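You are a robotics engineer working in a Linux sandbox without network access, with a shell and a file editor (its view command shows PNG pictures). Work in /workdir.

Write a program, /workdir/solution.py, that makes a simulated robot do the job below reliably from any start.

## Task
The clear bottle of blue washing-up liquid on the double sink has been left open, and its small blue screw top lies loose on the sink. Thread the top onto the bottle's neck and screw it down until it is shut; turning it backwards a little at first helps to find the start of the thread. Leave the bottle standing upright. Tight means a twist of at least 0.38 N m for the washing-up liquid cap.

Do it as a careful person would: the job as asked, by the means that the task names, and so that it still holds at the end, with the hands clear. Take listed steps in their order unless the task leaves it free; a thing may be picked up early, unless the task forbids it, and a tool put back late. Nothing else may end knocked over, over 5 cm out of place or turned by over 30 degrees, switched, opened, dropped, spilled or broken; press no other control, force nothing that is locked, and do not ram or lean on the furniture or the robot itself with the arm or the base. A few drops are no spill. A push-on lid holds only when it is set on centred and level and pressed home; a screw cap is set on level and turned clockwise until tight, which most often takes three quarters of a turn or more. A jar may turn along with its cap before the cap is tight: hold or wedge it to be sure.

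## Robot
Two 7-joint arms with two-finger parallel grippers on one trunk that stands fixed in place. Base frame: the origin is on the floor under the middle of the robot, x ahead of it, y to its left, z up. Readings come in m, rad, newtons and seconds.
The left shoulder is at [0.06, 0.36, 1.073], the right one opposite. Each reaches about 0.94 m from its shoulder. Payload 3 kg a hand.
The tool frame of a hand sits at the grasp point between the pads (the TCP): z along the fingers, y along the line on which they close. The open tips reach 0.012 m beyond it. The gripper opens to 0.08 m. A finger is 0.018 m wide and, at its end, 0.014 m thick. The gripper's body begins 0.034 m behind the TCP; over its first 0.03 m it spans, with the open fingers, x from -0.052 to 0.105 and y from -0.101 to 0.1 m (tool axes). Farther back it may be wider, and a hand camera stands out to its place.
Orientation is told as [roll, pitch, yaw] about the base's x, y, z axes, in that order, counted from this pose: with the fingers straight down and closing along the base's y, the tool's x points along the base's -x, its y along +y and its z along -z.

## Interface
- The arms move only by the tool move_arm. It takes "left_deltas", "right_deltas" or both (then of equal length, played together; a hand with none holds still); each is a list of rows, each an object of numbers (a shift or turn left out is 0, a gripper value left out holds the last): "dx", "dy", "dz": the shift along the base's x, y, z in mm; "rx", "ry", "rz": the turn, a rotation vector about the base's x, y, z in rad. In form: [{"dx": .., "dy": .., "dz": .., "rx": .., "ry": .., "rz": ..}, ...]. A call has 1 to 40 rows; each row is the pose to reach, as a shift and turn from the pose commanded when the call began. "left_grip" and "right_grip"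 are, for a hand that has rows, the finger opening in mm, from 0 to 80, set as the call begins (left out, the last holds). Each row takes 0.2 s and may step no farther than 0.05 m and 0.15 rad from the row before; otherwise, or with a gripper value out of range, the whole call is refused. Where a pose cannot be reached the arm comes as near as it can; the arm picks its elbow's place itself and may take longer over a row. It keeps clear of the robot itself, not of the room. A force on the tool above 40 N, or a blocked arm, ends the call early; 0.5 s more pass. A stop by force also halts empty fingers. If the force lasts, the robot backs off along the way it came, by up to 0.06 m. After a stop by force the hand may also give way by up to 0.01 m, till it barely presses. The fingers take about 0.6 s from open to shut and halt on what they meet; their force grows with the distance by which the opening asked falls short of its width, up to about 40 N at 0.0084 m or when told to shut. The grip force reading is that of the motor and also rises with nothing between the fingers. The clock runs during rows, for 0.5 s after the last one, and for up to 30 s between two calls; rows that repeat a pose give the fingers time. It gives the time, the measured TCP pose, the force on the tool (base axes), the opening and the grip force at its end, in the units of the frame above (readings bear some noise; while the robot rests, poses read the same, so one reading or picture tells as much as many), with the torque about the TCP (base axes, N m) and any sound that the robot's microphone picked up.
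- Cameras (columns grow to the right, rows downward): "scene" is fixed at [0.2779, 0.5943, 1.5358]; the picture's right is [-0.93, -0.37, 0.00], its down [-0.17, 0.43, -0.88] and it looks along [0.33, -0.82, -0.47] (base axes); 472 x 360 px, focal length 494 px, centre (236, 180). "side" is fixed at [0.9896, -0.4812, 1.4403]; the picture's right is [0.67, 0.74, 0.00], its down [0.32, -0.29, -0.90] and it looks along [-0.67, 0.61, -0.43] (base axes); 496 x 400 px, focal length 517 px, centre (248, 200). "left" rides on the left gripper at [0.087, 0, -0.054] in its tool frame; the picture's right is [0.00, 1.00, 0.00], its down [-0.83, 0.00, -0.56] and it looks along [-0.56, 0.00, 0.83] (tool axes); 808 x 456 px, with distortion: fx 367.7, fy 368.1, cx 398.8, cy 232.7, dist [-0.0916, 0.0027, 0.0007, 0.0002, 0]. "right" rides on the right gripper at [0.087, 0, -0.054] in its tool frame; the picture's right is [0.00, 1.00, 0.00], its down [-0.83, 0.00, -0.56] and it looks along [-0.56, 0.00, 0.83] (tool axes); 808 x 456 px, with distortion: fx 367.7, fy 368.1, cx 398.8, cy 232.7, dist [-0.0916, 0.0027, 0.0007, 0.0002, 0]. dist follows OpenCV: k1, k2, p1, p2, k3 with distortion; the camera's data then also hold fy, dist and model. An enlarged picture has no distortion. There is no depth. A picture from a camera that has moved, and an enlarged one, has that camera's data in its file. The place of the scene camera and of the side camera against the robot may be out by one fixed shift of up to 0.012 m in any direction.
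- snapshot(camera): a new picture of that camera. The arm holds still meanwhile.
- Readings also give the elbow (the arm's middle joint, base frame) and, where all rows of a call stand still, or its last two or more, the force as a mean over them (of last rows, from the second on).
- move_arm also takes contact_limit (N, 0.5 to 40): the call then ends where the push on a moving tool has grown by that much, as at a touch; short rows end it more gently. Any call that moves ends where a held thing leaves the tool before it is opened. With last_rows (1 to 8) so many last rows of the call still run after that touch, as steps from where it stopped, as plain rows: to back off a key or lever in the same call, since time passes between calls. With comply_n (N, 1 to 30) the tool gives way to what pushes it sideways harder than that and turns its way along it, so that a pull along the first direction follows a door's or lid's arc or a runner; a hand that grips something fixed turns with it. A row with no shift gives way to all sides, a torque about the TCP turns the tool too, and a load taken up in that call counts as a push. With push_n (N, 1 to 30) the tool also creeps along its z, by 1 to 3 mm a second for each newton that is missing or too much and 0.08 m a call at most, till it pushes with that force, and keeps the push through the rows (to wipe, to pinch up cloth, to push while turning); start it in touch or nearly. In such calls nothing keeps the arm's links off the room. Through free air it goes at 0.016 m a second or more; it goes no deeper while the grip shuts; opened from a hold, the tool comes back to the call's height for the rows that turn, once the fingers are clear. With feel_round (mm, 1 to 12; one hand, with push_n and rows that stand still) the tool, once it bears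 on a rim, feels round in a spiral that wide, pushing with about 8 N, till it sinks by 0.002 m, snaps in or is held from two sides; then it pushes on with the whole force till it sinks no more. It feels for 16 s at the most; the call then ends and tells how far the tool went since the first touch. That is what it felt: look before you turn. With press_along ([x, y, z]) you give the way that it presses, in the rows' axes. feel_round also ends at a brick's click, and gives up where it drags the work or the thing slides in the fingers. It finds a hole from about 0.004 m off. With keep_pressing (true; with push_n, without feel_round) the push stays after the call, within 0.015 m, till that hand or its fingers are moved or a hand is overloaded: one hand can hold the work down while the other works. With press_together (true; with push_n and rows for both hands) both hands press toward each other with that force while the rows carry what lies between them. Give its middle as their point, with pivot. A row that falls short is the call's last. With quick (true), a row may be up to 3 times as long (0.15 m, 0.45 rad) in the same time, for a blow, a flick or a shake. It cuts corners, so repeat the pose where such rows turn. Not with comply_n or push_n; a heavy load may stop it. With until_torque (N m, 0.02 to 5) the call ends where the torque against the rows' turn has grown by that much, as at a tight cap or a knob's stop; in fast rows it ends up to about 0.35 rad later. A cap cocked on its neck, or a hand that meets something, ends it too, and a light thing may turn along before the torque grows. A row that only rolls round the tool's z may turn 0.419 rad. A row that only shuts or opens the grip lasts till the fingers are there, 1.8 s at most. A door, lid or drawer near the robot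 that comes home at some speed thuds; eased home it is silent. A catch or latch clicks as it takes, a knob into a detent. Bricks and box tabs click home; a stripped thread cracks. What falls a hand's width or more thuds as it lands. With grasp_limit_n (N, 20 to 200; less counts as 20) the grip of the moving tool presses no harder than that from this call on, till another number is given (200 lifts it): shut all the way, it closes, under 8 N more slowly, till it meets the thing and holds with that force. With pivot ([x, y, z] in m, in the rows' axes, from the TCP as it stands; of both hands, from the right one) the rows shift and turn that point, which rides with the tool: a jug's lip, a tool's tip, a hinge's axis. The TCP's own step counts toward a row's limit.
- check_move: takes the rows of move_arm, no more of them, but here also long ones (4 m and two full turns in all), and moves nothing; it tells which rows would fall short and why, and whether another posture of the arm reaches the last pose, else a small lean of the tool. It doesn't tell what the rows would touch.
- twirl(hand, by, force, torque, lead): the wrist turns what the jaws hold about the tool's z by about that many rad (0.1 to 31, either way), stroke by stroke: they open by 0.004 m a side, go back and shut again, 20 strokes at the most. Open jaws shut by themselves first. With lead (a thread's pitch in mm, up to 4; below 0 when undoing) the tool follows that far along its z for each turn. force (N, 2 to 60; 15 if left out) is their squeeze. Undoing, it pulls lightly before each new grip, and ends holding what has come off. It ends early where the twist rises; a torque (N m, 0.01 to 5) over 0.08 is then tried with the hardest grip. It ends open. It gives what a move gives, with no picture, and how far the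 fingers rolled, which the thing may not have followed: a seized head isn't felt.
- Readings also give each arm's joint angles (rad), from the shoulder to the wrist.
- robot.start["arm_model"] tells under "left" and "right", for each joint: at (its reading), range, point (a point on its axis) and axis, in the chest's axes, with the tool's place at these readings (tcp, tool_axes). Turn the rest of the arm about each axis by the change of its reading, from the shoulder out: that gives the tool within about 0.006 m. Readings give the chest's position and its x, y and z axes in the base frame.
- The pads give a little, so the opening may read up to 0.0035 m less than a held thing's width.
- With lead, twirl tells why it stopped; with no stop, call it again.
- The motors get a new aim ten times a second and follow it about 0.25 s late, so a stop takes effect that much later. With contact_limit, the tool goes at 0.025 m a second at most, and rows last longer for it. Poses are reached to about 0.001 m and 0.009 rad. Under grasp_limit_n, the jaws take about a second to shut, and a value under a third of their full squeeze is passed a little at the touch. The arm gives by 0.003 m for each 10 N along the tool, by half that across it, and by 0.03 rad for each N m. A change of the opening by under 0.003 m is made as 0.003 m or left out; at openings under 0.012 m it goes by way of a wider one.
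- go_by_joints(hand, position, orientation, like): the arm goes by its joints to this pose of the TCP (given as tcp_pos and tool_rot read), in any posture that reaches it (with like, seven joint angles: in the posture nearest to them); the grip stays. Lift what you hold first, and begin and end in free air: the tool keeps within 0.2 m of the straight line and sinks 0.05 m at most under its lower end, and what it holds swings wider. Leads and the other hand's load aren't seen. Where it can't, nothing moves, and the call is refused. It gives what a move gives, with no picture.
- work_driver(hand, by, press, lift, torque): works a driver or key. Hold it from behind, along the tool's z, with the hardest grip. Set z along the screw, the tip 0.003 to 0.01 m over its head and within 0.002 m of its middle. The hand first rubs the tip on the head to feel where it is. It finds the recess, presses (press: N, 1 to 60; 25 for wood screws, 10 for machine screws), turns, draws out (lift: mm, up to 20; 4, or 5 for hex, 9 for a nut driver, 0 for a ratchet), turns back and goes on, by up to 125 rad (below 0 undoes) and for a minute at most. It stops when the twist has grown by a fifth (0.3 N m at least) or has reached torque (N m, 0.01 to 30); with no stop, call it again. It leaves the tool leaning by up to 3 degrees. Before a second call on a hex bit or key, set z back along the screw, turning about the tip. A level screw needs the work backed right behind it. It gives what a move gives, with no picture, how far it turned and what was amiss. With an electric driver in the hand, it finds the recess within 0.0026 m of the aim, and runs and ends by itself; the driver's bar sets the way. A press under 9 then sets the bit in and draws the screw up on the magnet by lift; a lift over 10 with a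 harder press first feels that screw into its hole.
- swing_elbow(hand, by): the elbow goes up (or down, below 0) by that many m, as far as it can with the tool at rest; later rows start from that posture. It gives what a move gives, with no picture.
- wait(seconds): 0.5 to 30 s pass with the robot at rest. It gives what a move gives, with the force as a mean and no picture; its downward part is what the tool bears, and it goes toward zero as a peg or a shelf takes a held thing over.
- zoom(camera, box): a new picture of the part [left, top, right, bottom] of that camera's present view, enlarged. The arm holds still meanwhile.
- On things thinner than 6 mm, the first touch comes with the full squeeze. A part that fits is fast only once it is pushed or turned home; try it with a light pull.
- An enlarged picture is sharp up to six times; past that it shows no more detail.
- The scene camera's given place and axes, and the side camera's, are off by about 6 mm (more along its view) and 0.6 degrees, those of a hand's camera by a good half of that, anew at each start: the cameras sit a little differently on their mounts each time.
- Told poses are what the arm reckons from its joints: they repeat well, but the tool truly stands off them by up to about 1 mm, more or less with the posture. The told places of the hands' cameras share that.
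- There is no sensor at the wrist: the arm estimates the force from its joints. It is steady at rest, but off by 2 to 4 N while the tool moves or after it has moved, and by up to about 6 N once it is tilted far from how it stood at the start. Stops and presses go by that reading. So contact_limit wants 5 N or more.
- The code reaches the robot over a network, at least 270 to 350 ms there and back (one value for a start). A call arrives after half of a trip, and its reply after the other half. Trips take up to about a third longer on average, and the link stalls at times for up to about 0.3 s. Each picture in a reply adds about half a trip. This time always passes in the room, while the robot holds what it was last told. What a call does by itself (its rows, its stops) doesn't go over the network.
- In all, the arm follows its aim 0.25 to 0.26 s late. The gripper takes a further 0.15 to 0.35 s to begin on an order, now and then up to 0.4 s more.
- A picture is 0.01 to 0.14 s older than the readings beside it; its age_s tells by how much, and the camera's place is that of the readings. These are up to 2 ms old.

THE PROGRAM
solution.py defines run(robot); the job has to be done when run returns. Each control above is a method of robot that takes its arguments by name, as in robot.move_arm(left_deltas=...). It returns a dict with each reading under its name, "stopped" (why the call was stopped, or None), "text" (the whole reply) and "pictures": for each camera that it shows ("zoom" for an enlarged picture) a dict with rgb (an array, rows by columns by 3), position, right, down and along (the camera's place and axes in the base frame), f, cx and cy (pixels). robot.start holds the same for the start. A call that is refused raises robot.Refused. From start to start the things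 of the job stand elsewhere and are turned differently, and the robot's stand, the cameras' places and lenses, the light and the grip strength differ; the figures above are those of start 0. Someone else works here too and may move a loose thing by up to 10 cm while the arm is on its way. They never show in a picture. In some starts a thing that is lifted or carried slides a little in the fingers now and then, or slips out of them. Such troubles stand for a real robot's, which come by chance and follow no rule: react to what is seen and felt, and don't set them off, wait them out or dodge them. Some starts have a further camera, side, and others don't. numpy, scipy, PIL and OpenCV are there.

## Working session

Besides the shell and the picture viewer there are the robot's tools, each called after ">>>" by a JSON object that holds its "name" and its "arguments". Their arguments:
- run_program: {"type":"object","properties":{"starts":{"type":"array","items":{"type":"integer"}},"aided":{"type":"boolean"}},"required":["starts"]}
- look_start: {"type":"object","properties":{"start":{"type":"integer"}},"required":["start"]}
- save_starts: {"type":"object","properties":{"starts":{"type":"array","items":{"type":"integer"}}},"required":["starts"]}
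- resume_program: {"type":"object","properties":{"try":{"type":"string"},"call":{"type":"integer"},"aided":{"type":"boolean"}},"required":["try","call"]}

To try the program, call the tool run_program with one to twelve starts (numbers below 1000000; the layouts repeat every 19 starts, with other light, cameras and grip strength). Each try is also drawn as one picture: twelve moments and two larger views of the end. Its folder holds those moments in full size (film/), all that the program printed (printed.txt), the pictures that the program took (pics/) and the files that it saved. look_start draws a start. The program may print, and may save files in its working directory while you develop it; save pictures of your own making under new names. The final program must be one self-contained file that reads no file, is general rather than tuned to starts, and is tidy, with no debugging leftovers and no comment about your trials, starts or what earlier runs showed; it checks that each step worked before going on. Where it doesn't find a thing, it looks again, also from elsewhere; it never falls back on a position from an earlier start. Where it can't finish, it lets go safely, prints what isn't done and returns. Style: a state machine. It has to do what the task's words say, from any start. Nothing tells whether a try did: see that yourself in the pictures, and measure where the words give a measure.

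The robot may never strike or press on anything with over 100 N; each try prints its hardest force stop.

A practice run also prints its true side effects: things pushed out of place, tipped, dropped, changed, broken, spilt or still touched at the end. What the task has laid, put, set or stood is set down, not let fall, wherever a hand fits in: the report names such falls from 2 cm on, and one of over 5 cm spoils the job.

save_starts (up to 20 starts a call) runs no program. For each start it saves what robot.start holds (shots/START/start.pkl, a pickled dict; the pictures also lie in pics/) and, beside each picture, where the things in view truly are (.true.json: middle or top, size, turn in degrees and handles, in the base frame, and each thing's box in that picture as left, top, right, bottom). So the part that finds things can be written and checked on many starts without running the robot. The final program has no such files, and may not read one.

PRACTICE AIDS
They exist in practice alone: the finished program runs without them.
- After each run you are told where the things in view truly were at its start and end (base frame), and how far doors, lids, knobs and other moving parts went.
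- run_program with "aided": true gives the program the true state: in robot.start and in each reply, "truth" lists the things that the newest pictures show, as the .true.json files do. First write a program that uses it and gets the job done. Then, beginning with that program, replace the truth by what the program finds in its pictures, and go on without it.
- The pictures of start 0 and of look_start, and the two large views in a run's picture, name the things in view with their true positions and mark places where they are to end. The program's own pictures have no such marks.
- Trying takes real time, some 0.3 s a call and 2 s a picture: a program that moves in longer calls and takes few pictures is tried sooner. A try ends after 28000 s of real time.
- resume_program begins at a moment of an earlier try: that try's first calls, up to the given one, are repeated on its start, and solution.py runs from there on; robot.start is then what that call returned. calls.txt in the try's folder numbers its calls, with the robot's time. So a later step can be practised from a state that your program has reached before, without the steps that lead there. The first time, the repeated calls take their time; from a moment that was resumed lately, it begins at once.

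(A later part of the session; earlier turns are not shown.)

```bash
cd /workdir; python3 -c "
import pickle, numpy as np, json, glob
for s in range(20):
    d=pickle.load(open(f'shots/{s}/start.pkl','rb'))
    t={}
    for f in glob.glob(f'shots/{s}/pics/*.true.json'):
        j=json.load(open(f))
        t[f.split('_')[-1][:-10]]=j
    print(s, list(d['pictures']), d['left_tcp_pos'], d['right_tcp_pos'], d['chest position'])
    for k,v in t.items(): print('    ',k,json.dumps(v)[:400])
"
```

```text
0 ['scene', 'right', 'left', 'side'] [0.5263, 0.2797, 1.2757] [0.4998, -0.2491, 1.3038] [-0.0, 0.0001, 1.0728]
     side {"time_s": 0.0, "things": [{"name": "washing-up liquid", "centre": [0.603, 0.02, 0.987], "size": [0.064, 0.064, 0.225], "yaw": 177.0, "tilt": 0, "foot_top_z": [0.875, 1.1], "box": [305, 222, 355, 364]}]}
     scene {"time_s": 0.0, "things": [{"name": "washing-up liquid", "centre": [0.603, 0.02, 0.987], "size": [0.064, 0.064, 0.225], "yaw": 177.0, "tilt": 0, "foot_top_z": [0.875, 1.1], "box": [161, 231, 202, 350]}]}
     right {"time_s": 0.0, "things": [{"name": "washing-up liquid", "centre": [0.603, 0.02, 0.987], "size": [0.064, 0.064, 0.225], "yaw": 177.0, "tilt": 0, "foot_top_z": [0.875, 1.1], "box": [566, 129, 699, 255]}]}
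     left {"time_s": 0.0, "things": [{"name": "washing-up liquid", "centre": [0.603, 0.02, 0.987], "size": [0.064, 0.064, 0.225], "yaw": 177.0, "tilt": 0, "foot_top_z": [0.875, 1.1], "box": [71, 118, 225, 254]}]}
1 ['scene', 'right', 'left', 'side'] [0.624, 0.1649, 1.2528] [0.4608, -0.2709, 1.3107] [-0.0001, -0.0001, 1.0732]
     side {"time_s": 0.0, "things": [{"name": "washing-up liquid", "centre": [0.541, -0.019, 0.988], "size": [0.064, 0.064, 0.225], "yaw": 74.0, "tilt": 2, "foot_top_z": [0.874, 1.102], "box": [225, 222, 248, 300]}, {"name": "near sink tap spout", "centre": [1.014, 0.185, 1.288], "handles": [[1.026, 0.172, 1.315]], "moves": "turns", "axis": [0.0, 0.0, 1.0], "pivot": [1.055, 0.14, 1.13], "now": -48.0, "shut_
     scene {"time_s": 0.0, "things": [{"name": "washing-up liquid", "centre": [0.541, -0.019, 0.988], "size": [0.064, 0.064, 0.225], "yaw": 74.0, "tilt": 2, "foot_top_z": [0.874, 1.102], "box": [228, 222, 269, 360]}, {"name": "near sink tap spout", "centre": [1.014, 0.185, 1.288], "handles": [[1.026, 0.172, 1.315]], "moves": "turns", "axis": [0.0, 0.0, 1.0], "pivot": [1.055, 0.14, 1.13], "now": -48.0, "shut_
     right {"time_s": 0.0, "things": [{"name": "washing-up liquid", "centre": [0.541, -0.019, 0.988], "size": [0.064, 0.064, 0.225], "yaw": 74.0, "tilt": 2, "foot_top_z": [0.874, 1.102], "box": [557, 115, 687, 241]}, {"name": "near sink tap spout", "centre": [1.014, 0.185, 1.288], "handles": [[1.026, 0.172, 1.315]], "moves": "turns", "axis": [0.0, 0.0, 1.0], "pivot": [1.055, 0.14, 1.13], "now": -48.0, "shut_
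     left {"time_s": 0.0, "things": [{"name": "washing-up liquid", "centre": [0.541, -0.019, 0.988], "size": [0.064, 0.064, 0.225], "yaw": 74.0, "tilt": 2, "foot_top_z": [0.874, 1.102], "box": [53, -36, 256, 82]}, {"name": "near sink tap spout", "centre": [1.014, 0.185, 1.288], "handles": [[1.026, 0.172, 1.315]], "moves": "turns", "axis": [0.0, 0.0, 1.0], "pivot": [1.055, 0.14, 1.13], "now": -48.0, "shut_op
2 ['scene', 'right', 'left', 'side'] [0.5102, 0.2917, 1.2813] [0.4753, -0.0988, 1.2915] [0.0, -0.0001, 1.073]
     side {"time_s": 0.0, "things": [{"name": "washing-up liquid", "centre": [0.75, 0.07, 0.987], "size": [0.064, 0.064, 0.225], "yaw": 180.0, "tilt": 0, "foot_top_z": [0.875, 1.1], "box": [310, 220, 344, 323]}]}
     scene {"time_s": 0.0, "things": [{"name": "washing-up liquid", "centre": [0.75, 0.07, 0.987], "size": [0.064, 0.064, 0.225], "yaw": 180.0, "tilt": 0, "foot_top_z": [0.875, 1.1], "box": [322, 254, 379, 360]}]}
     right {"time_s": 0.0, "things": [{"name": "washing-up liquid", "centre": [0.75, 0.07, 0.987], "size": [0.064, 0.064, 0.225], "yaw": 180.0, "tilt": 0, "foot_top_z": [0.875, 1.1], "box": [483, 236, 556, 351]}]}
     left {"time_s": 0.0, "things": [{"name": "washing-up liquid", "centre": [0.75, 0.07, 0.987], "size": [0.064, 0.064, 0.225], "yaw": 180.0, "tilt": 0, "foot_top_z": [0.875, 1.1], "box": [178, 225, 275, 360]}]}
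3 ['scene', 'right', 'left', 'side'] [0.5452, 0.2476, 1.2847] [0.5397, -0.2105, 1.257] [-0.0, 0.0001, 1.073]
     side {"time_s": 0.0, "things": [{"name": "washing-up liquid", "centre": [0.749, -0.03, 0.987], "size": [0.064, 0.064, 0.225], "yaw": 180.0, "tilt": 0, "foot_top_z": [0.875, 1.1], "box": [122, 217, 170, 361]}, {"name": "washing-up liquid cap", "centre": [0.65, -0.03, 0.885], "size": [0.03, 0.03, 0.02], "yaw": 180.0, "tilt": 0, "foot_top_z": [0.875, 0.895], "box": [195, 348, 215, 371]}]}
     scene {"time_s": 0.0, "things": [{"name": "washing-up liquid", "centre": [0.749, -0.03, 0.987], "size": [0.064, 0.064, 0.225], "yaw": 180.0, "tilt": 0, "foot_top_z": [0.875, 1.1], "box": [239, 210, 280, 315]}, {"name": "washing-up liquid cap", "centre": [0.65, -0.03, 0.885], "size": [0.03, 0.03, 0.02], "yaw": 180.0, "tilt": 0, "foot_top_z": [0.875, 0.895], "box": [197, 306, 214, 327]}]}
     right {"time_s": 0.0, "things": [{"name": "washing-up liquid", "centre": [0.749, -0.03, 0.987], "size": [0.064, 0.064, 0.225], "yaw": 180.0, "tilt": 0, "foot_top_z": [0.875, 1.1], "box": [501, 220, 593, 347]}, {"name": "washing-up liquid cap", "centre": [0.65, -0.03, 0.885], "size": [0.03, 0.03, 0.02], "yaw": 180.0, "tilt": 0, "foot_top_z": [0.875, 0.895], "box": [526, 163, 554, 191]}]}
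     left {"time_s": 0.0, "things": [{"name": "washing-up liquid", "centre": [0.749, -0.03, 0.987], "size": [0.064, 0.064, 0.225], "yaw": 180.0, "tilt": 0, "foot_top_z": [0.875, 1.1], "box": [116, 201, 237, 344]}, {"name": "washing-up liquid cap", "centre": [0.65, -0.03, 0.885], "size": [0.03, 0.03, 0.02], "yaw": 180.0, "tilt": 0, "foot_top_z": [0.875, 0.895], "box": [179, 147, 207, 173]}]}
4 ['scene', 'right', 'left', 'side'] [0.4467, 0.1901, 1.3249] [0.5211, -0.1584, 1.2705] [-0.0002, -0.0, 1.0728]
     side {"time_s": 0.0, "things": [{"name": "washing-up liquid", "centre": [0.553, 0.036, 0.987], "size": [0.064, 0.064, 0.225], "yaw": 95.0, "tilt": 0, "foot_top_z": [0.875, 1.1], "box": [268, 244, 314, 400]}]}
     scene {"time_s": 0.0, "things": [{"name": "washing-up liquid", "centre": [0.553, 0.036, 0.987], "size": [0.064, 0.064, 0.225], "yaw": 95.0, "tilt": 0, "foot_top_z": [0.875, 1.1], "box": [161, 192, 206, 317]}]}
     right {"time_s": 0.0, "things": [{"name": "washing-up liquid", "centre": [0.553, 0.036, 0.987], "size": [0.064, 0.064, 0.225], "yaw": 95.0, "tilt": 0, "foot_top_z": [0.875, 1.1], "box": [534, 80, 683, 209]}]}
     left {"time_s": 0.0, "things": [{"name": "washing-up liquid", "centre": [0.553, 0.036, 0.987], "size": [0.064, 0.064, 0.225], "yaw": 95.0, "tilt": 0, "foot_top_z": [0.875, 1.1], "box": [215, 124, 309, 245]}]}
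5 ['scene', 'right', 'left', 'side'] [0.557, 0.2486, 1.2791] [0.637, -0.2416, 1.2627] [-0.0, -0.0001, 1.0729]
     side {"time_s": 0.0, "things": [{"name": "washing-up liquid", "centre": [0.746, -0.03, 0.987], "size": [0.064, 0.064, 0.225], "yaw": 180.0, "tilt": 0, "foot_top_z": [0.875, 1.1], "box": [137, 207, 183, 348]}, {"name": "washing-up liquid cap", "centre": [0.65, -0.03, 0.885], "size": [0.03, 0.03, 0.02], "yaw": -180.0, "tilt": 0, "foot_top_z": [0.875, 0.895], "box": [204, 337, 224, 359]}]}
     scene {"time_s": 0.0, "things": [{"name": "washing-up liquid", "centre": [0.746, -0.03, 0.987], "size": [0.064, 0.064, 0.225], "yaw": 180.0, "tilt": 0, "foot_top_z": [0.875, 1.1], "box": [273, 198, 316, 299]}, {"name": "washing-up liquid cap", "centre": [0.65, -0.03, 0.885], "size": [0.03, 0.03, 0.02], "yaw": -180.0, "tilt": 0, "foot_top_z": [0.875, 0.895], "box": [243, 301, 260, 321]}]}
     right {"time_s": 0.0, "things": [{"name": "washing-up liquid", "centre": [0.746, -0.03, 0.987], "size": [0.064, 0.064, 0.225], "yaw": 180.0, "tilt": 0, "foot_top_z": [0.875, 1.1], "box": [532, 146, 663, 293]}, {"name": "washing-up liquid cap", "centre": [0.65, -0.03, 0.885], "size": [0.03, 0.03, 0.02], "yaw": -180.0, "tilt": 0, "foot_top_z": [0.875, 0.895], "box": [560, 80, 591, 111]}]}
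     left {"time_s": 0.0, "things": [{"name": "washing-up liquid", "centre": [0.746, -0.03, 0.987], "size": [0.064, 0.064, 0.225], "yaw": 180.0, "tilt": 0, "foot_top_z": [0.875, 1.1], "box": [115, 196, 235, 339]}, {"name": "washing-up liquid cap", "centre": [0.65, -0.03, 0.885], "size": [0.03, 0.03, 0.02], "yaw": -180.0, "tilt": 0, "foot_top_z": [0.875, 0.895], "box": [177, 143, 206, 169]}]}
6 ['scene', 'right', 'left', 'side'] [0.5475, 0.1753, 1.2611] [0.5417, -0.2004, 1.3023] [-0.0, 0.0002, 1.073]
     side {"time_s": 0.0, "things": [{"name": "washing-up liquid", "centre": [0.801, -0.03, 0.987], "size": [0.064, 0.064, 0.225], "yaw": 180.0, "tilt": 0, "foot_top_z": [0.875, 1.1], "box": [336, 217, 386, 370]}]}
     scene {"time_s": 0.0, "things": [{"name": "washing-up liquid", "centre": [0.801, -0.03, 0.987], "size": [0.064, 0.064, 0.225], "yaw": 180.0, "tilt": 0, "foot_top_z": [0.875, 1.1], "box": [304, 264, 362, 360]}]}
     right {"time_s": 0.0, "things": [{"name": "washing-up liquid", "centre": [0.801, -0.03, 0.987], "size": [0.064, 0.064, 0.225], "yaw": 180.0, "tilt": 0, "foot_top_z": [0.875, 1.1], "box": [483, 228, 558, 363]}]}
     left {"time_s": 0.0, "things": [{"name": "washing-up liquid", "centre": [0.801, -0.03, 0.987], "size": [0.064, 0.064, 0.225], "yaw": 180.0, "tilt": 0, "foot_top_z": [0.875, 1.1], "box": [191, 242, 282, 361]}]}
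7 ['scene', 'right', 'left', 'side'] [0.4887, 0.2387, 1.245] [0.525, -0.1966, 1.3114] [-0.0001, -0.0, 1.073]
     side {"time_s": 0.0, "things": [{"name": "washing-up liquid", "centre": [0.755, 0.02, 0.987], "size": [0.064, 0.064, 0.225], "yaw": 180.0, "tilt": 0, "foot_top_z": [0.875, 1.1], "box": [113, 220, 161, 361]}, {"name": "washing-up liquid cap", "centre": [0.65, 0.02, 0.885], "size": [0.03, 0.03, 0.02], "yaw": 180.0, "tilt": 0, "foot_top_z": [0.875, 0.895], "box": [181, 357, 201, 381]}]}
     scene {"time_s": 0.0, "things": [{"name": "washing-up liquid", "centre": [0.755, 0.02, 0.987], "size": [0.064, 0.064, 0.225], "yaw": 180.0, "tilt": 0, "foot_top_z": [0.875, 1.1], "box": [313, 208, 358, 330]}, {"name": "washing-up liquid cap", "centre": [0.65, 0.02, 0.885], "size": [0.03, 0.03, 0.02], "yaw": 180.0, "tilt": 0, "foot_top_z": [0.875, 0.895], "box": [268, 318, 286, 339]}]}
     right {"time_s": 0.0, "things": [{"name": "washing-up liquid", "centre": [0.755, 0.02, 0.987], "size": [0.064, 0.064, 0.225], "yaw": 180.0, "tilt": 0, "foot_top_z": [0.875, 1.1], "box": [518, 208, 609, 343]}, {"name": "washing-up liquid cap", "centre": [0.65, 0.02, 0.885], "size": [0.03, 0.03, 0.02], "yaw": 180.0, "tilt": 0, "foot_top_z": [0.875, 0.895], "box": [542, 153, 568, 179]}]}
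     left {"time_s": 0.0, "things": [{"name": "washing-up liquid", "centre": [0.755, 0.02, 0.987], "size": [0.064, 0.064, 0.225], "yaw": 180.0, "tilt": 0, "foot_top_z": [0.875, 1.1], "box": [178, 250, 273, 356]}, {"name": "washing-up liquid cap", "centre": [0.65, 0.02, 0.885], "size": [0.03, 0.03, 0.02], "yaw": 180.0, "tilt": 0, "foot_top_z": [0.875, 0.895], "box": [218, 196, 246, 222]}]}
8 ['scene', 'right', 'left', 'side'] [0.6028, 0.3262, 1.2505] [0.5779, -0.1919, 1.2751] [0.0002, -0.0, 1.0731]
     side {"time_s": 0.0, "things": [{"name": "washing-up liquid", "centre": [0.804, 0.019, 0.987], "size": [0.064, 0.064, 0.225], "yaw": 75.0, "tilt": 0, "foot_top_z": [0.875, 1.1], "box": [352, 254, 412, 400]}, {"name": "near sink tap spout", "centre": [1.014, 0.235, 1.288], "handles": [[1.026, 0.222, 1.315]], "moves": "turns", "axis": [0.0, 0.0, 1.0], "pivot": [1.055, 0.19, 1.13], "now": -48.0, "shut_ope
     scene {"time_s": 0.0, "things": [{"name": "washing-up liquid", "centre": [0.804, 0.019, 0.987], "size": [0.064, 0.064, 0.225], "yaw": 75.0, "tilt": 0, "foot_top_z": [0.875, 1.1], "box": [92, 259, 148, 360]}, {"name": "near sink tap spout", "centre": [1.014, 0.235, 1.288], "handles": [[1.026, 0.222, 1.315]], "moves": "turns", "axis": [0.0, 0.0, 1.0], "pivot": [1.055, 0.19, 1.13], "now": -48.0, "shut_open
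     right {"time_s": 0.0, "things": [{"name": "washing-up liquid", "centre": [0.804, 0.019, 0.987], "size": [0.064, 0.064, 0.225], "yaw": 75.0, "tilt": 0, "foot_top_z": [0.875, 1.1], "box": [516, 218, 612, 353]}, {"name": "near sink tap spout", "centre": [1.014, 0.235, 1.288], "handles": [[1.026, 0.222, 1.315]], "moves": "turns", "axis": [0.0, 0.0, 1.0], "pivot": [1.055, 0.19, 1.13], "now": -48.0, "shut_ope
     left {"time_s": 0.0, "things": [{"name": "washing-up liquid", "centre": [0.804, 0.019, 0.987], "size": [0.064, 0.064, 0.225], "yaw": 75.0, "tilt": 0, "foot_top_z": [0.875, 1.1], "box": [79, 214, 213, 370]}, {"name": "near sink tap spout", "centre": [1.014, 0.235, 1.288], "handles": [[1.026, 0.222, 1.315]], "moves": "turns", "axis": [0.0, 0.0, 1.0], "pivot": [1.055, 0.19, 1.13], "now": -48.0, "shut_open
9 ['scene', 'right', 'left', 'side'] [0.4384, 0.2075, 1.3279] [0.5809, -0.1272, 1.2926] [-0.0001, 0.0, 1.0731]
     side {"time_s": 0.0, "things": [{"name": "washing-up liquid", "centre": [0.746, 0.07, 0.987], "size": [0.064, 0.064, 0.225], "yaw": 180.0, "tilt": 0, "foot_top_z": [0.875, 1.1], "box": [130, 229, 176, 380]}, {"name": "far sink tap spout", "centre": [0.994, -0.263, 1.362], "handles": [[1.012, -0.263, 1.389]], "moves": "turns", "axis": [0.0, 0.0, 1.0], "pivot": [1.055, -0.263, 1.204], "now": 0.0, "shut_o
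     scene {"time_s": 0.0, "things": [{"name": "washing-up liquid", "centre": [0.746, 0.07, 0.987], "size": [0.064, 0.064, 0.225], "yaw": 180.0, "tilt": 0, "foot_top_z": [0.875, 1.1], "box": [304, 217, 350, 331]}, {"name": "far sink tap spout", "centre": [0.994, -0.263, 1.362], "handles": [[1.012, -0.263, 1.389]], "moves": "turns", "axis": [0.0, 0.0, 1.0], "pivot": [1.055, -0.263, 1.204], "now": 0.0, "shut_o
     right {"time_s": 0.0, "things": [{"name": "washing-up liquid", "centre": [0.746, 0.07, 0.987], "size": [0.064, 0.064, 0.225], "yaw": 180.0, "tilt": 0, "foot_top_z": [0.875, 1.1], "box": [514, 174, 616, 314]}, {"name": "far sink tap spout", "centre": [0.994, -0.263, 1.362], "handles": [[1.012, -0.263, 1.389]], "moves": "turns", "axis": [0.0, 0.0, 1.0], "pivot": [1.055, -0.263, 1.204], "now": 0.0, "shut_o
     left {"time_s": 0.0, "things": [{"name": "washing-up liquid", "centre": [0.746, 0.07, 0.987], "size": [0.064, 0.064, 0.225], "yaw": 180.0, "tilt": 0, "foot_top_z": [0.875, 1.1], "box": [277, 242, 338, 371]}, {"name": "far sink tap spout", "centre": [0.994, -0.263, 1.362], "handles": [[1.012, -0.263, 1.389]], "moves": "turns", "axis": [0.0, 0.0, 1.0], "pivot": [1.055, -0.263, 1.204], "now": 0.0, "shut_o
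10 ['scene', 'right', 'left', 'side'] [0.5776, 0.3532, 1.3337] [0.6225, -0.1868, 1.2314] [0.0, 0.0, 1.073]
     side {"time_s": 0.0, "things": [{"name": "washing-up liquid", "centre": [0.541, 0.117, 0.987], "size": [0.064, 0.064, 0.225], "yaw": 79.0, "tilt": 0, "foot_top_z": [0.875, 1.1], "box": [192, 245, 238, 400]}, {"name": "washing-up liquid cap", "centre": [0.65, 0.02, 0.885], "size": [0.03, 0.03, 0.02], "yaw": 180.0, "tilt": 0, "foot_top_z": [0.875, 0.895], "box": [169, 339, 188, 358]}, {"name": "far sink 
     scene {"time_s": 0.0, "things": [{"name": "washing-up liquid", "centre": [0.541, 0.117, 0.987], "size": [0.064, 0.064, 0.225], "yaw": 79.0, "tilt": 0, "foot_top_z": [0.875, 1.1], "box": [208, 228, 235, 292]}, {"name": "washing-up liquid cap", "centre": [0.65, 0.02, 0.885], "size": [0.03, 0.03, 0.02], "yaw": 180.0, "tilt": 0, "foot_top_z": [0.875, 0.895], "box": [203, 232, 213, 244]}, {"name": "far sink 
     right {"time_s": 0.0, "things": [{"name": "washing-up liquid", "centre": [0.541, 0.117, 0.987], "size": [0.064, 0.064, 0.225], "yaw": 79.0, "tilt": 0, "foot_top_z": [0.875, 1.1], "box": [657, -38, 831, 88]}, {"name": "washing-up liquid cap", "centre": [0.65, 0.02, 0.885], "size": [0.03, 0.03, 0.02], "yaw": 180.0, "tilt": 0, "foot_top_z": [0.875, 0.895], "box": [566, 95, 601, 128]}, {"name": "far sink ta
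     left {"time_s": 0.0, "things": [{"name": "washing-up liquid", "centre": [0.541, 0.117, 0.987], "size": [0.064, 0.064, 0.225], "yaw": 79.0, "tilt": 0, "foot_top_z": [0.875, 1.1], "box": [84, 19, 238, 109]}, {"name": "washing-up liquid cap", "centre": [0.65, 0.02, 0.885], "size": [0.03, 0.03, 0.02], "yaw": 180.0, "tilt": 0, "foot_top_z": [0.875, 0.895], "box": [152, 120, 179, 145]}, {"name": "far sink ta
11 ['scene', 'right', 'left', 'side'] [0.4701, 0.2811, 1.2798] [0.5413, -0.2133, 1.2868] [0.0, 0.0002, 1.073]
     side {"time_s": 0.0, "things": [{"name": "washing-up liquid", "centre": [0.791, 0.066, 0.987], "size": [0.064, 0.064, 0.225], "yaw": -96.0, "tilt": 0, "foot_top_z": [0.875, 1.1], "box": [114, 225, 160, 375]}]}
     scene {"time_s": 0.0, "things": [{"name": "washing-up liquid", "centre": [0.791, 0.066, 0.987], "size": [0.064, 0.064, 0.225], "yaw": -96.0, "tilt": 0, "foot_top_z": [0.875, 1.1], "box": [327, 217, 376, 334]}]}
     right {"time_s": 0.0, "things": [{"name": "washing-up liquid", "centre": [0.791, 0.066, 0.987], "size": [0.064, 0.064, 0.225], "yaw": -96.0, "tilt": 0, "foot_top_z": [0.875, 1.1], "box": [554, 225, 664, 364]}]}
     left {"time_s": 0.0, "things": [{"name": "washing-up liquid", "centre": [0.791, 0.066, 0.987], "size": [0.064, 0.064, 0.225], "yaw": -96.0, "tilt": 0, "foot_top_z": [0.875, 1.1], "box": [215, 267, 292, 379]}]}
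12 ['scene', 'right', 'left', 'side'] [0.5725, 0.2094, 1.2669] [0.5291, -0.1701, 1.3093] [0.0002, -0.0, 1.0731]
     side {"time_s": 0.0, "things": [{"name": "washing-up liquid", "centre": [0.812, 0.017, 0.987], "size": [0.064, 0.064, 0.225], "yaw": 87.0, "tilt": 0, "foot_top_z": [0.875, 1.1], "box": [354, 229, 405, 374]}, {"name": "washing-up liquid cap", "centre": [0.65, 0.02, 0.885], "size": [0.03, 0.03, 0.02], "yaw": 180.0, "tilt": 0, "foot_top_z": [0.875, 0.895], "box": [269, 368, 290, 392]}, {"name": "near sink
     scene {"time_s": 0.0, "things": [{"name": "washing-up liquid", "centre": [0.812, 0.017, 0.987], "size": [0.064, 0.064, 0.225], "yaw": 87.0, "tilt": 0, "foot_top_z": [0.875, 1.1], "box": [114, 267, 168, 360]}, {"name": "washing-up liquid cap", "centre": [0.65, 0.02, 0.885], "size": [0.03, 0.03, 0.02], "yaw": 180.0, "tilt": 0, "foot_top_z": [0.875, 0.895], "box": [230, 320, 248, 342]}, {"name": "near sink
     right {"time_s": 0.0, "things": [{"name": "washing-up liquid", "centre": [0.812, 0.017, 0.987], "size": [0.064, 0.064, 0.225], "yaw": 87.0, "tilt": 0, "foot_top_z": [0.875, 1.1], "box": [491, 239, 566, 374]}, {"name": "washing-up liquid cap", "centre": [0.65, 0.02, 0.885], "size": [0.03, 0.03, 0.02], "yaw": 180.0, "tilt": 0, "foot_top_z": [0.875, 0.895], "box": [521, 152, 547, 177]}, {"name": "near sink
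     left {"time_s": 0.0, "things": [{"name": "washing-up liquid", "centre": [0.812, 0.017, 0.987], "size": [0.064, 0.064, 0.225], "yaw": 87.0, "tilt": 0, "foot_top_z": [0.875, 1.1], "box": [202, 228, 292, 349]}, {"name": "washing-up liquid cap", "centre": [0.65, 0.02, 0.885], "size": [0.03, 0.03, 0.02], "yaw": 180.0, "tilt": 0, "foot_top_z": [0.875, 0.895], "box": [232, 130, 261, 159]}, {"name": "near sink
13 ['scene', 'right', 'left', 'side'] [0.478, 0.1941, 1.2581] [0.5467, -0.1905, 1.3189] [0.0001, 0.0, 1.073]
     side {"time_s": 0.0, "things": [{"name": "washing-up liquid", "centre": [0.544, 0.0, 0.987], "size": [0.064, 0.064, 0.225], "yaw": -180.0, "tilt": 0, "foot_top_z": [0.875, 1.1], "box": [241, 236, 290, 400]}, {"name": "washing-up liquid cap", "centre": [0.65, 0.02, 0.885], "size": [0.03, 0.03, 0.02], "yaw": 180.0, "tilt": 0, "foot_top_z": [0.875, 0.895], "box": [328, 393, 351, 400]}]}
     scene {"time_s": 0.0, "things": [{"name": "washing-up liquid", "centre": [0.544, 0.0, 0.987], "size": [0.064, 0.064, 0.225], "yaw": -180.0, "tilt": 0, "foot_top_z": [0.875, 1.1], "box": [251, 228, 295, 350]}, {"name": "washing-up liquid cap", "centre": [0.65, 0.02, 0.885], "size": [0.03, 0.03, 0.02], "yaw": 180.0, "tilt": 0, "foot_top_z": [0.875, 0.895], "box": [307, 297, 324, 317]}]}
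     right {"time_s": 0.0, "things": [{"name": "washing-up liquid", "centre": [0.544, 0.0, 0.987], "size": [0.064, 0.064, 0.225], "yaw": -180.0, "tilt": 0, "foot_top_z": [0.875, 1.1], "box": [522, 45, 657, 143]}, {"name": "washing-up liquid cap", "centre": [0.65, 0.02, 0.885], "size": [0.03, 0.03, 0.02], "yaw": 180.0, "tilt": 0, "foot_top_z": [0.875, 0.895], "box": [535, 139, 561, 164]}]}
     left {"time_s": 0.0, "things": [{"name": "washing-up liquid", "centre": [0.544, 0.0, 0.987], "size": [0.064, 0.064, 0.225], "yaw": -180.0, "tilt": 0, "foot_top_z": [0.875, 1.1], "box": [117, 110, 264, 255]}, {"name": "washing-up liquid cap", "centre": [0.65, 0.02, 0.885], "size": [0.03, 0.03, 0.02], "yaw": 180.0, "tilt": 0, "foot_top_z": [0.875, 0.895], "box": [255, 200, 280, 225]}]}
14 ['scene', 'right', 'left', 'side'] [0.5321, 0.2306, 1.2902] [0.5295, -0.2483, 1.3105] [0.0001, 0.0001, 1.0728]
     side {"time_s": 0.0, "things": [{"name": "washing-up liquid", "centre": [0.716, 0.014, 0.987], "size": [0.064, 0.064, 0.225], "yaw": 178.0, "tilt": 0, "foot_top_z": [0.875, 1.1], "box": [319, 219, 366, 358]}]}
     scene {"time_s": 0.0, "things": [{"name": "washing-up liquid", "centre": [0.716, 0.014, 0.987], "size": [0.064, 0.064, 0.225], "yaw": 178.0, "tilt": 0, "foot_top_z": [0.875, 1.1], "box": [311, 243, 364, 360]}]}
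     right {"time_s": 0.0, "things": [{"name": "washing-up liquid", "centre": [0.716, 0.014, 0.987], "size": [0.064, 0.064, 0.225], "yaw": 178.0, "tilt": 0, "foot_top_z": [0.875, 1.1], "box": [545, 182, 651, 312]}]}
     left {"time_s": 0.0, "things": [{"name": "washing-up liquid", "centre": [0.716, 0.014, 0.987], "size": [0.064, 0.064, 0.225], "yaw": 178.0, "tilt": 0, "foot_top_z": [0.875, 1.1], "box": [171, 188, 275, 329]}]}
15 ['scene', 'right', 'left', 'side'] [0.4451, 0.1916, 1.3267] [0.4721, -0.2386, 1.3351] [-0.0001, 0.0001, 1.0728]
     side {"time_s": 0.0, "things": [{"name": "washing-up liquid", "centre": [0.748, 0.02, 0.987], "size": [0.064, 0.064, 0.225], "yaw": 180.0, "tilt": 0, "foot_top_z": [0.875, 1.1], "box": [126, 233, 173, 384]}]}
     scene {"time_s": 0.0, "things": [{"name": "washing-up liquid", "centre": [0.748, 0.02, 0.987], "size": [0.064, 0.064, 0.225], "yaw": 180.0, "tilt": 0, "foot_top_z": [0.875, 1.1], "box": [285, 220, 328, 330]}]}
     right {"time_s": 0.0, "things": [{"name": "washing-up liquid", "centre": [0.748, 0.02, 0.987], "size": [0.064, 0.064, 0.225], "yaw": 180.0, "tilt": 0, "foot_top_z": [0.875, 1.1], "box": [532, 226, 620, 350]}]}
     left {"time_s": 0.0, "things": [{"name": "washing-up liquid", "centre": [0.748, 0.02, 0.987], "size": [0.064, 0.064, 0.225], "yaw": 180.0, "tilt": 0, "foot_top_z": [0.875, 1.1], "box": [248, 238, 316, 367]}]}
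16 ['scene', 'right', 'left', 'side'] [0.4499, 0.1817, 1.3189] [0.4783, -0.2394, 1.2336] [-0.0, 0.0002, 1.0732]
     side {"time_s": 0.0, "things": [{"name": "washing-up liquid", "centre": [0.75, 0.02, 0.987], "size": [0.064, 0.064, 0.225], "yaw": 180.0, "tilt": 0, "foot_top_z": [0.875, 1.1], "box": [335, 230, 379, 374]}]}
     scene {"time_s": 0.0, "things": [{"name": "washing-up liquid", "centre": [0.75, 0.02, 0.987], "size": [0.064, 0.064, 0.225], "yaw": 180.0, "tilt": 0, "foot_top_z": [0.875, 1.1], "box": [119, 208, 166, 308]}]}
     right {"time_s": 0.0, "things": [{"name": "washing-up liquid", "centre": [0.75, 0.02, 0.987], "size": [0.064, 0.064, 0.225], "yaw": 180.0, "tilt": 0, "foot_top_z": [0.875, 1.1], "box": [550, 259, 660, 400]}]}
     left {"time_s": 0.0, "things": [{"name": "washing-up liquid", "centre": [0.75, 0.02, 0.987], "size": [0.064, 0.064, 0.225], "yaw": 180.0, "tilt": 0, "foot_top_z": [0.875, 1.1], "box": [261, 238, 326, 367]}]}
17 ['scene', 'right', 'left', 'side'] [0.5935, 0.2882, 1.2782] [0.4629, -0.1451, 1.3106] [0.0, -0.0, 1.0729]
     side {"time_s": 0.0, "things": [{"name": "washing-up liquid", "centre": [0.748, 0.02, 0.987], "size": [0.064, 0.064, 0.225], "yaw": 180.0, "tilt": 0, "foot_top_z": [0.875, 1.1], "box": [339, 239, 390, 396]}, {"name": "near sink tap spout", "centre": [1.014, 0.235, 1.288], "handles": [[1.026, 0.222, 1.315]], "moves": "turns", "axis": [0.0, 0.0, 1.0], "pivot": [1.055, 0.19, 1.13], "now": -48.0, "shut_ope
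     scene {"time_s": 0.0, "things": [{"name": "washing-up liquid", "centre": [0.748, 0.02, 0.987], "size": [0.064, 0.064, 0.225], "yaw": 180.0, "tilt": 0, "foot_top_z": [0.875, 1.1], "box": [155, 178, 194, 275]}, {"name": "near sink tap spout", "centre": [1.014, 0.235, 1.288], "handles": [[1.026, 0.222, 1.315]], "moves": "turns", "axis": [0.0, 0.0, 1.0], "pivot": [1.055, 0.19, 1.13], "now": -48.0, "shut_ope
     right {"time_s": 0.0, "things": [{"name": "washing-up liquid", "centre": [0.748, 0.02, 0.987], "size": [0.064, 0.064, 0.225], "yaw": 180.0, "tilt": 0, "foot_top_z": [0.875, 1.1], "box": [476, 237, 547, 371]}, {"name": "near sink tap spout", "centre": [1.014, 0.235, 1.288], "handles": [[1.026, 0.222, 1.315]], "moves": "turns", "axis": [0.0, 0.0, 1.0], "pivot": [1.055, 0.19, 1.13], "now": -48.0, "shut_ope
     left {"time_s": 0.0, "things": [{"name": "washing-up liquid", "centre": [0.748, 0.02, 0.987], "size": [0.064, 0.064, 0.225], "yaw": 180.0, "tilt": 0, "foot_top_z": [0.875, 1.1], "box": [106, 173, 233, 313]}, {"name": "near sink tap spout", "centre": [1.014, 0.235, 1.288], "handles": [[1.026, 0.222, 1.315]], "moves": "turns", "axis": [0.0, 0.0, 1.0], "pivot": [1.055, 0.19, 1.13], "now": -48.0, "shut_ope
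18 ['scene', 'right', 'left', 'side'] [0.5288, 0.2169, 1.2373] [0.4573, -0.1623, 1.3157] [-0.0002, 0.0, 1.0732]
     side {"time_s": 0.0, "things": [{"name": "washing-up liquid", "centre": [0.75, 0.02, 0.987], "size": [0.064, 0.064, 0.225], "yaw": 180.0, "tilt": 0, "foot_top_z": [0.875, 1.1], "box": [152, 226, 185, 331]}, {"name": "washing-up liquid cap", "centre": [0.65, 0.02, 0.885], "size": [0.03, 0.03, 0.02], "yaw": 180.0, "tilt": 0, "foot_top_z": [0.875, 0.895], "box": [206, 320, 221, 335]}]}
     scene {"time_s": 0.0, "things": [{"name": "washing-up liquid", "centre": [0.75, 0.02, 0.987], "size": [0.064, 0.064, 0.225], "yaw": 180.0, "tilt": 0, "foot_top_z": [0.875, 1.1], "box": [330, 222, 382, 352]}, {"name": "washing-up liquid cap", "centre": [0.65, 0.02, 0.885], "size": [0.03, 0.03, 0.02], "yaw": 180.0, "tilt": 0, "foot_top_z": [0.875, 0.895], "box": [280, 321, 299, 343]}]}
     right {"time_s": 0.0, "things": [{"name": "washing-up liquid", "centre": [0.75, 0.02, 0.987], "size": [0.064, 0.064, 0.225], "yaw": 180.0, "tilt": 0, "foot_top_z": [0.875, 1.1], "box": [488, 236, 559, 361]}, {"name": "washing-up liquid cap", "centre": [0.65, 0.02, 0.885], "size": [0.03, 0.03, 0.02], "yaw": 180.0, "tilt": 0, "foot_top_z": [0.875, 0.895], "box": [508, 190, 530, 213]}]}
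     left {"time_s": 0.0, "things": [{"name": "washing-up liquid", "centre": [0.75, 0.02, 0.987], "size": [0.064, 0.064, 0.225], "yaw": 180.0, "tilt": 0, "foot_top_z": [0.875, 1.1], "box": [183, 227, 282, 355]}, {"name": "washing-up liquid cap", "centre": [0.65, 0.02, 0.885], "size": [0.03, 0.03, 0.02], "yaw": 180.0, "tilt": 0, "foot_top_z": [0.875, 0.895], "box": [226, 171, 255, 200]}]}
19 ['scene', 'right', 'left', 'side'] [0.5838, 0.2809, 1.3189] [0.5587, -0.2455, 1.2635] [-0.0002, 0.0002, 1.0729]
     side {"time_s": 0.0, "things": [{"name": "washing-up liquid", "centre": [0.603, 0.02, 0.987], "size": [0.064, 0.064, 0.225], "yaw": 177.0, "tilt": 0, "foot_top_z": [0.875, 1.1], "box": [273, 225, 321, 378]}]}
     scene {"time_s": 0.0, "things": [{"name": "washing-up liquid", "centre": [0.603, 0.02, 0.987], "size": [0.064, 0.064, 0.225], "yaw": 177.0, "tilt": 0, "foot_top_z": [0.875, 1.1], "box": [214, 217, 251, 335]}]}
     right {"time_s": 0.0, "things": [{"name": "washing-up liquid", "centre": [0.603, 0.02, 0.987], "size": [0.064, 0.064, 0.225], "yaw": 177.0, "tilt": 0, "foot_top_z": [0.875, 1.1], "box": [583, 96, 751, 227]}]}
     left {"time_s": 0.0, "things": [{"name": "washing-up liquid", "centre": [0.603, 0.02, 0.987], "size": [0.064, 0.064, 0.225], "yaw": 177.0, "tilt": 0, "foot_top_z": [0.875, 1.1], "box": [78, 67, 228, 171]}]}
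```

```bash
cd /workdir; python3 -c "
import pickle, numpy as np, json, glob
from PIL import Image, ImageDraw
for s in range(20):
    t={}
    for f in glob.glob(f'shots/{s}/pics/*.true.json'):
        for th in json.load(open(f))['things']:
            th=dict(th); th.pop('box',None)
            t[th['name']]=th
    print(s)
    for k,v in t.items(): print('    ',json.dumps(v))
for part in range(4):
  im=Image.new('RGB',(808*2+400,456*5))
  for i in range(5):
    s=part*5+i
    d=pickle.load(open(f'shots/{s}/start.pkl','rb'))
    for j,c in enumerate(['right','left']):
        a=Image.fromarray(d['pictures'][c]['rgb']); ImageDraw.Draw(a).text((5,5),f'{s} {c}',fill=(255,255,0))
        im.paste(a,(808*j,456*i))
    im.paste(Image.fromarray(d['pictures']['scene']['rgb']).resize((400,305)),(1616,456*i))
  im.save(f'/tmp/sheet{part}.png')
"
```

```text
0
     {"name": "washing-up liquid", "centre": [0.603, 0.02, 0.987], "size": [0.064, 0.064, 0.225], "yaw": 177.0, "tilt": 0, "foot_top_z": [0.875, 1.1]}
1
     {"name": "washing-up liquid", "centre": [0.541, -0.019, 0.988], "size": [0.064, 0.064, 0.225], "yaw": 74.0, "tilt": 2, "foot_top_z": [0.874, 1.102]}
     {"name": "near sink tap spout", "centre": [1.014, 0.185, 1.288], "handles": [[1.026, 0.172, 1.315]], "moves": "turns", "axis": [0.0, 0.0, 1.0], "pivot": [1.055, 0.14, 1.13], "now": -48.0, "shut_open": [-70.0, 70.0]}
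     {"name": "near sink tap knob", "centre": [1.004, 0.14, 1.13], "handles": [[0.997, 0.14, 1.13]], "moves": "turns", "axis": [-1.0, 0.0, 0.0], "pivot": [1.026, 0.14, 1.13], "now": 0.0, "shut_open": [0.0, 90.0]}
     {"name": "washing-up liquid cap", "centre": [0.65, -0.03, 0.885], "size": [0.03, 0.03, 0.02], "yaw": 180.0, "tilt": 0, "foot_top_z": [0.875, 0.895]}
2
     {"name": "washing-up liquid", "centre": [0.75, 0.07, 0.987], "size": [0.064, 0.064, 0.225], "yaw": 180.0, "tilt": 0, "foot_top_z": [0.875, 1.1]}
3
     {"name": "washing-up liquid", "centre": [0.749, -0.03, 0.987], "size": [0.064, 0.064, 0.225], "yaw": 180.0, "tilt": 0, "foot_top_z": [0.875, 1.1]}
     {"name": "washing-up liquid cap", "centre": [0.65, -0.03, 0.885], "size": [0.03, 0.03, 0.02], "yaw": 180.0, "tilt": 0, "foot_top_z": [0.875, 0.895]}
4
     {"name": "washing-up liquid", "centre": [0.553, 0.036, 0.987], "size": [0.064, 0.064, 0.225], "yaw": 95.0, "tilt": 0, "foot_top_z": [0.875, 1.1]}
5
     {"name": "washing-up liquid", "centre": [0.746, -0.03, 0.987], "size": [0.064, 0.064, 0.225], "yaw": 180.0, "tilt": 0, "foot_top_z": [0.875, 1.1]}
     {"name": "washing-up liquid cap", "centre": [0.65, -0.03, 0.885], "size": [0.03, 0.03, 0.02], "yaw": -180.0, "tilt": 0, "foot_top_z": [0.875, 0.895]}
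6
     {"name": "washing-up liquid", "centre": [0.801, -0.03, 0.987], "size": [0.064, 0.064, 0.225], "yaw": 180.0, "tilt": 0, "foot_top_z": [0.875, 1.1]}
7
     {"name": "washing-up liquid", "centre": [0.755, 0.02, 0.987], "size": [0.064, 0.064, 0.225], "yaw": 180.0, "tilt": 0, "foot_top_z": [0.875, 1.1]}
     {"name": "washing-up liquid cap", "centre": [0.65, 0.02, 0.885], "size": [0.03, 0.03, 0.02], "yaw": 180.0, "tilt": 0, "foot_top_z": [0.875, 0.895]}
8
     {"name": "washing-up liquid", "centre": [0.804, 0.019, 0.987], "size": [0.064, 0.064, 0.225], "yaw": 75.0, "tilt": 0, "foot_top_z": [0.875, 1.1]}
     {"name": "near sink tap spout", "centre": [1.014, 0.235, 1.288], "handles": [[1.026, 0.222, 1.315]], "moves": "turns", "axis": [0.0, 0.0, 1.0], "pivot": [1.055, 0.19, 1.13], "now": -48.0, "shut_open": [-70.0, 70.0]}
     {"name": "near sink tap knob", "centre": [1.004, 0.19, 1.13], "handles": [[0.997, 0.19, 1.13]], "moves": "turns", "axis": [-1.0, 0.0, 0.0], "pivot": [1.026, 0.19, 1.13], "now": 0.0, "shut_open": [0.0, 90.0]}
     {"name": "washing-up liquid cap", "centre": [0.65, 0.02, 0.885], "size": [0.03, 0.03, 0.02], "yaw": 180.0, "tilt": 0, "foot_top_z": [0.875, 0.895]}
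9
     {"name": "washing-up liquid", "centre": [0.746, 0.07, 0.987], "size": [0.064, 0.064, 0.225], "yaw": 180.0, "tilt": 0, "foot_top_z": [0.875, 1.1]}
     {"name": "far sink tap spout", "centre": [0.994, -0.263, 1.362], "handles": [[1.012, -0.263, 1.389]], "moves": "turns", "axis": [0.0, 0.0, 1.0], "pivot": [1.055, -0.263, 1.204], "now": 0.0, "shut_open": [-70.0, 70.0]}
10
     {"name": "washing-up liquid", "centre": [0.541, 0.117, 0.987], "size": [0.064, 0.064, 0.225], "yaw": 79.0, "tilt": 0, "foot_top_z": [0.875, 1.1]}
     {"name": "washing-up liquid cap", "centre": [0.65, 0.02, 0.885], "size": [0.03, 0.03, 0.02], "yaw": 180.0, "tilt": 0, "foot_top_z": [0.875, 0.895]}
     {"name": "far sink tap knob", "centre": [1.004, -0.313, 1.204], "handles": [[0.997, -0.313, 1.204]], "moves": "turns", "axis": [-1.0, 0.0, 0.0], "pivot": [1.026, -0.313, 1.204], "now": 0.0, "shut_open": [0.0, 90.0]}
     {"name": "far sink tap spout", "centre": [0.994, -0.313, 1.362], "handles": [[1.012, -0.313, 1.389]], "moves": "turns", "axis": [0.0, 0.0, 1.0], "pivot": [1.055, -0.313, 1.204], "now": 0.0, "shut_open": [-70.0, 70.0]}
11
     {"name": "washing-up liquid", "centre": [0.791, 0.066, 0.987], "size": [0.064, 0.064, 0.225], "yaw": -96.0, "tilt": 0, "foot_top_z": [0.875, 1.1]}
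12
     {"name": "washing-up liquid", "centre": [0.812, 0.017, 0.987], "size": [0.064, 0.064, 0.225], "yaw": 87.0, "tilt": 0, "foot_top_z": [0.875, 1.1]}
     {"name": "washing-up liquid cap", "centre": [0.65, 0.02, 0.885], "size": [0.03, 0.03, 0.02], "yaw": 180.0, "tilt": 0, "foot_top_z": [0.875, 0.895]}
     {"name": "near sink tap spout", "centre": [1.014, 0.235, 1.288], "handles": [[1.026, 0.222, 1.315]], "moves": "turns", "axis": [0.0, 0.0, 1.0], "pivot": [1.055, 0.19, 1.13], "now": -48.0, "shut_open": [-70.0, 70.0]}
13
     {"name": "washing-up liquid", "centre": [0.544, 0.0, 0.987], "size": [0.064, 0.064, 0.225], "yaw": -180.0, "tilt": 0, "foot_top_z": [0.875, 1.1]}
     {"name": "washing-up liquid cap", "centre": [0.65, 0.02, 0.885], "size": [0.03, 0.03, 0.02], "yaw": 180.0, "tilt": 0, "foot_top_z": [0.875, 0.895]}
14
     {"name": "washing-up liquid", "centre": [0.716, 0.014, 0.987], "size": [0.064, 0.064, 0.225], "yaw": 178.0, "tilt": 0, "foot_top_z": [0.875, 1.1]}
15
     {"name": "washing-up liquid", "centre": [0.748, 0.02, 0.987], "size": [0.064, 0.064, 0.225], "yaw": 180.0, "tilt": 0, "foot_top_z": [0.875, 1.1]}
16
     {"name": "washing-up liquid", "centre": [0.75, 0.02, 0.987], "size": [0.064, 0.064, 0.225], "yaw": 180.0, "tilt": 0, "foot_top_z": [0.875, 1.1]}
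17
     {"name": "washing-up liquid", "centre": [0.748, 0.02, 0.987], "size": [0.064, 0.064, 0.225], "yaw": 180.0, "tilt": 0, "foot_top_z": [0.875, 1.1]}
     {"name": "near sink tap spout", "centre": [1.014, 0.235, 1.288], "handles": [[1.026, 0.222, 1.315]], "moves": "turns", "axis": [0.0, 0.0, 1.0], "pivot": [1.055, 0.19, 1.13], "now": -48.0, "shut_open": [-70.0, 70.0]}
     {"name": "near sink tap knob", "centre": [1.004, 0.19, 1.13], "handles": [[0.997, 0.19, 1.13]], "moves": "turns", "axis": [-1.0, 0.0, 0.0], "pivot": [1.026, 0.19, 1.13], "now": 0.0, "shut_open": [0.0, 90.0]}
18
     {"name": "washing-up liquid", "centre": [0.75, 0.02, 0.987], "size": [0.064, 0.064, 0.225], "yaw": 180.0, "tilt": 0, "foot_top_z": [0.875, 1.1]}
     {"name": "washing-up liquid cap", "centre": [0.65, 0.02, 0.885], "size": [0.03, 0.03, 0.02], "yaw": 180.0, "tilt": 0, "foot_top_z": [0.875, 0.895]}
19
     {"name": "washing-up liquid", "centre": [0.603, 0.02, 0.987], "size": [0.064, 0.064, 0.225], "yaw": 177.0, "tilt": 0, "foot_top_z": [0.875, 1.1]}
```

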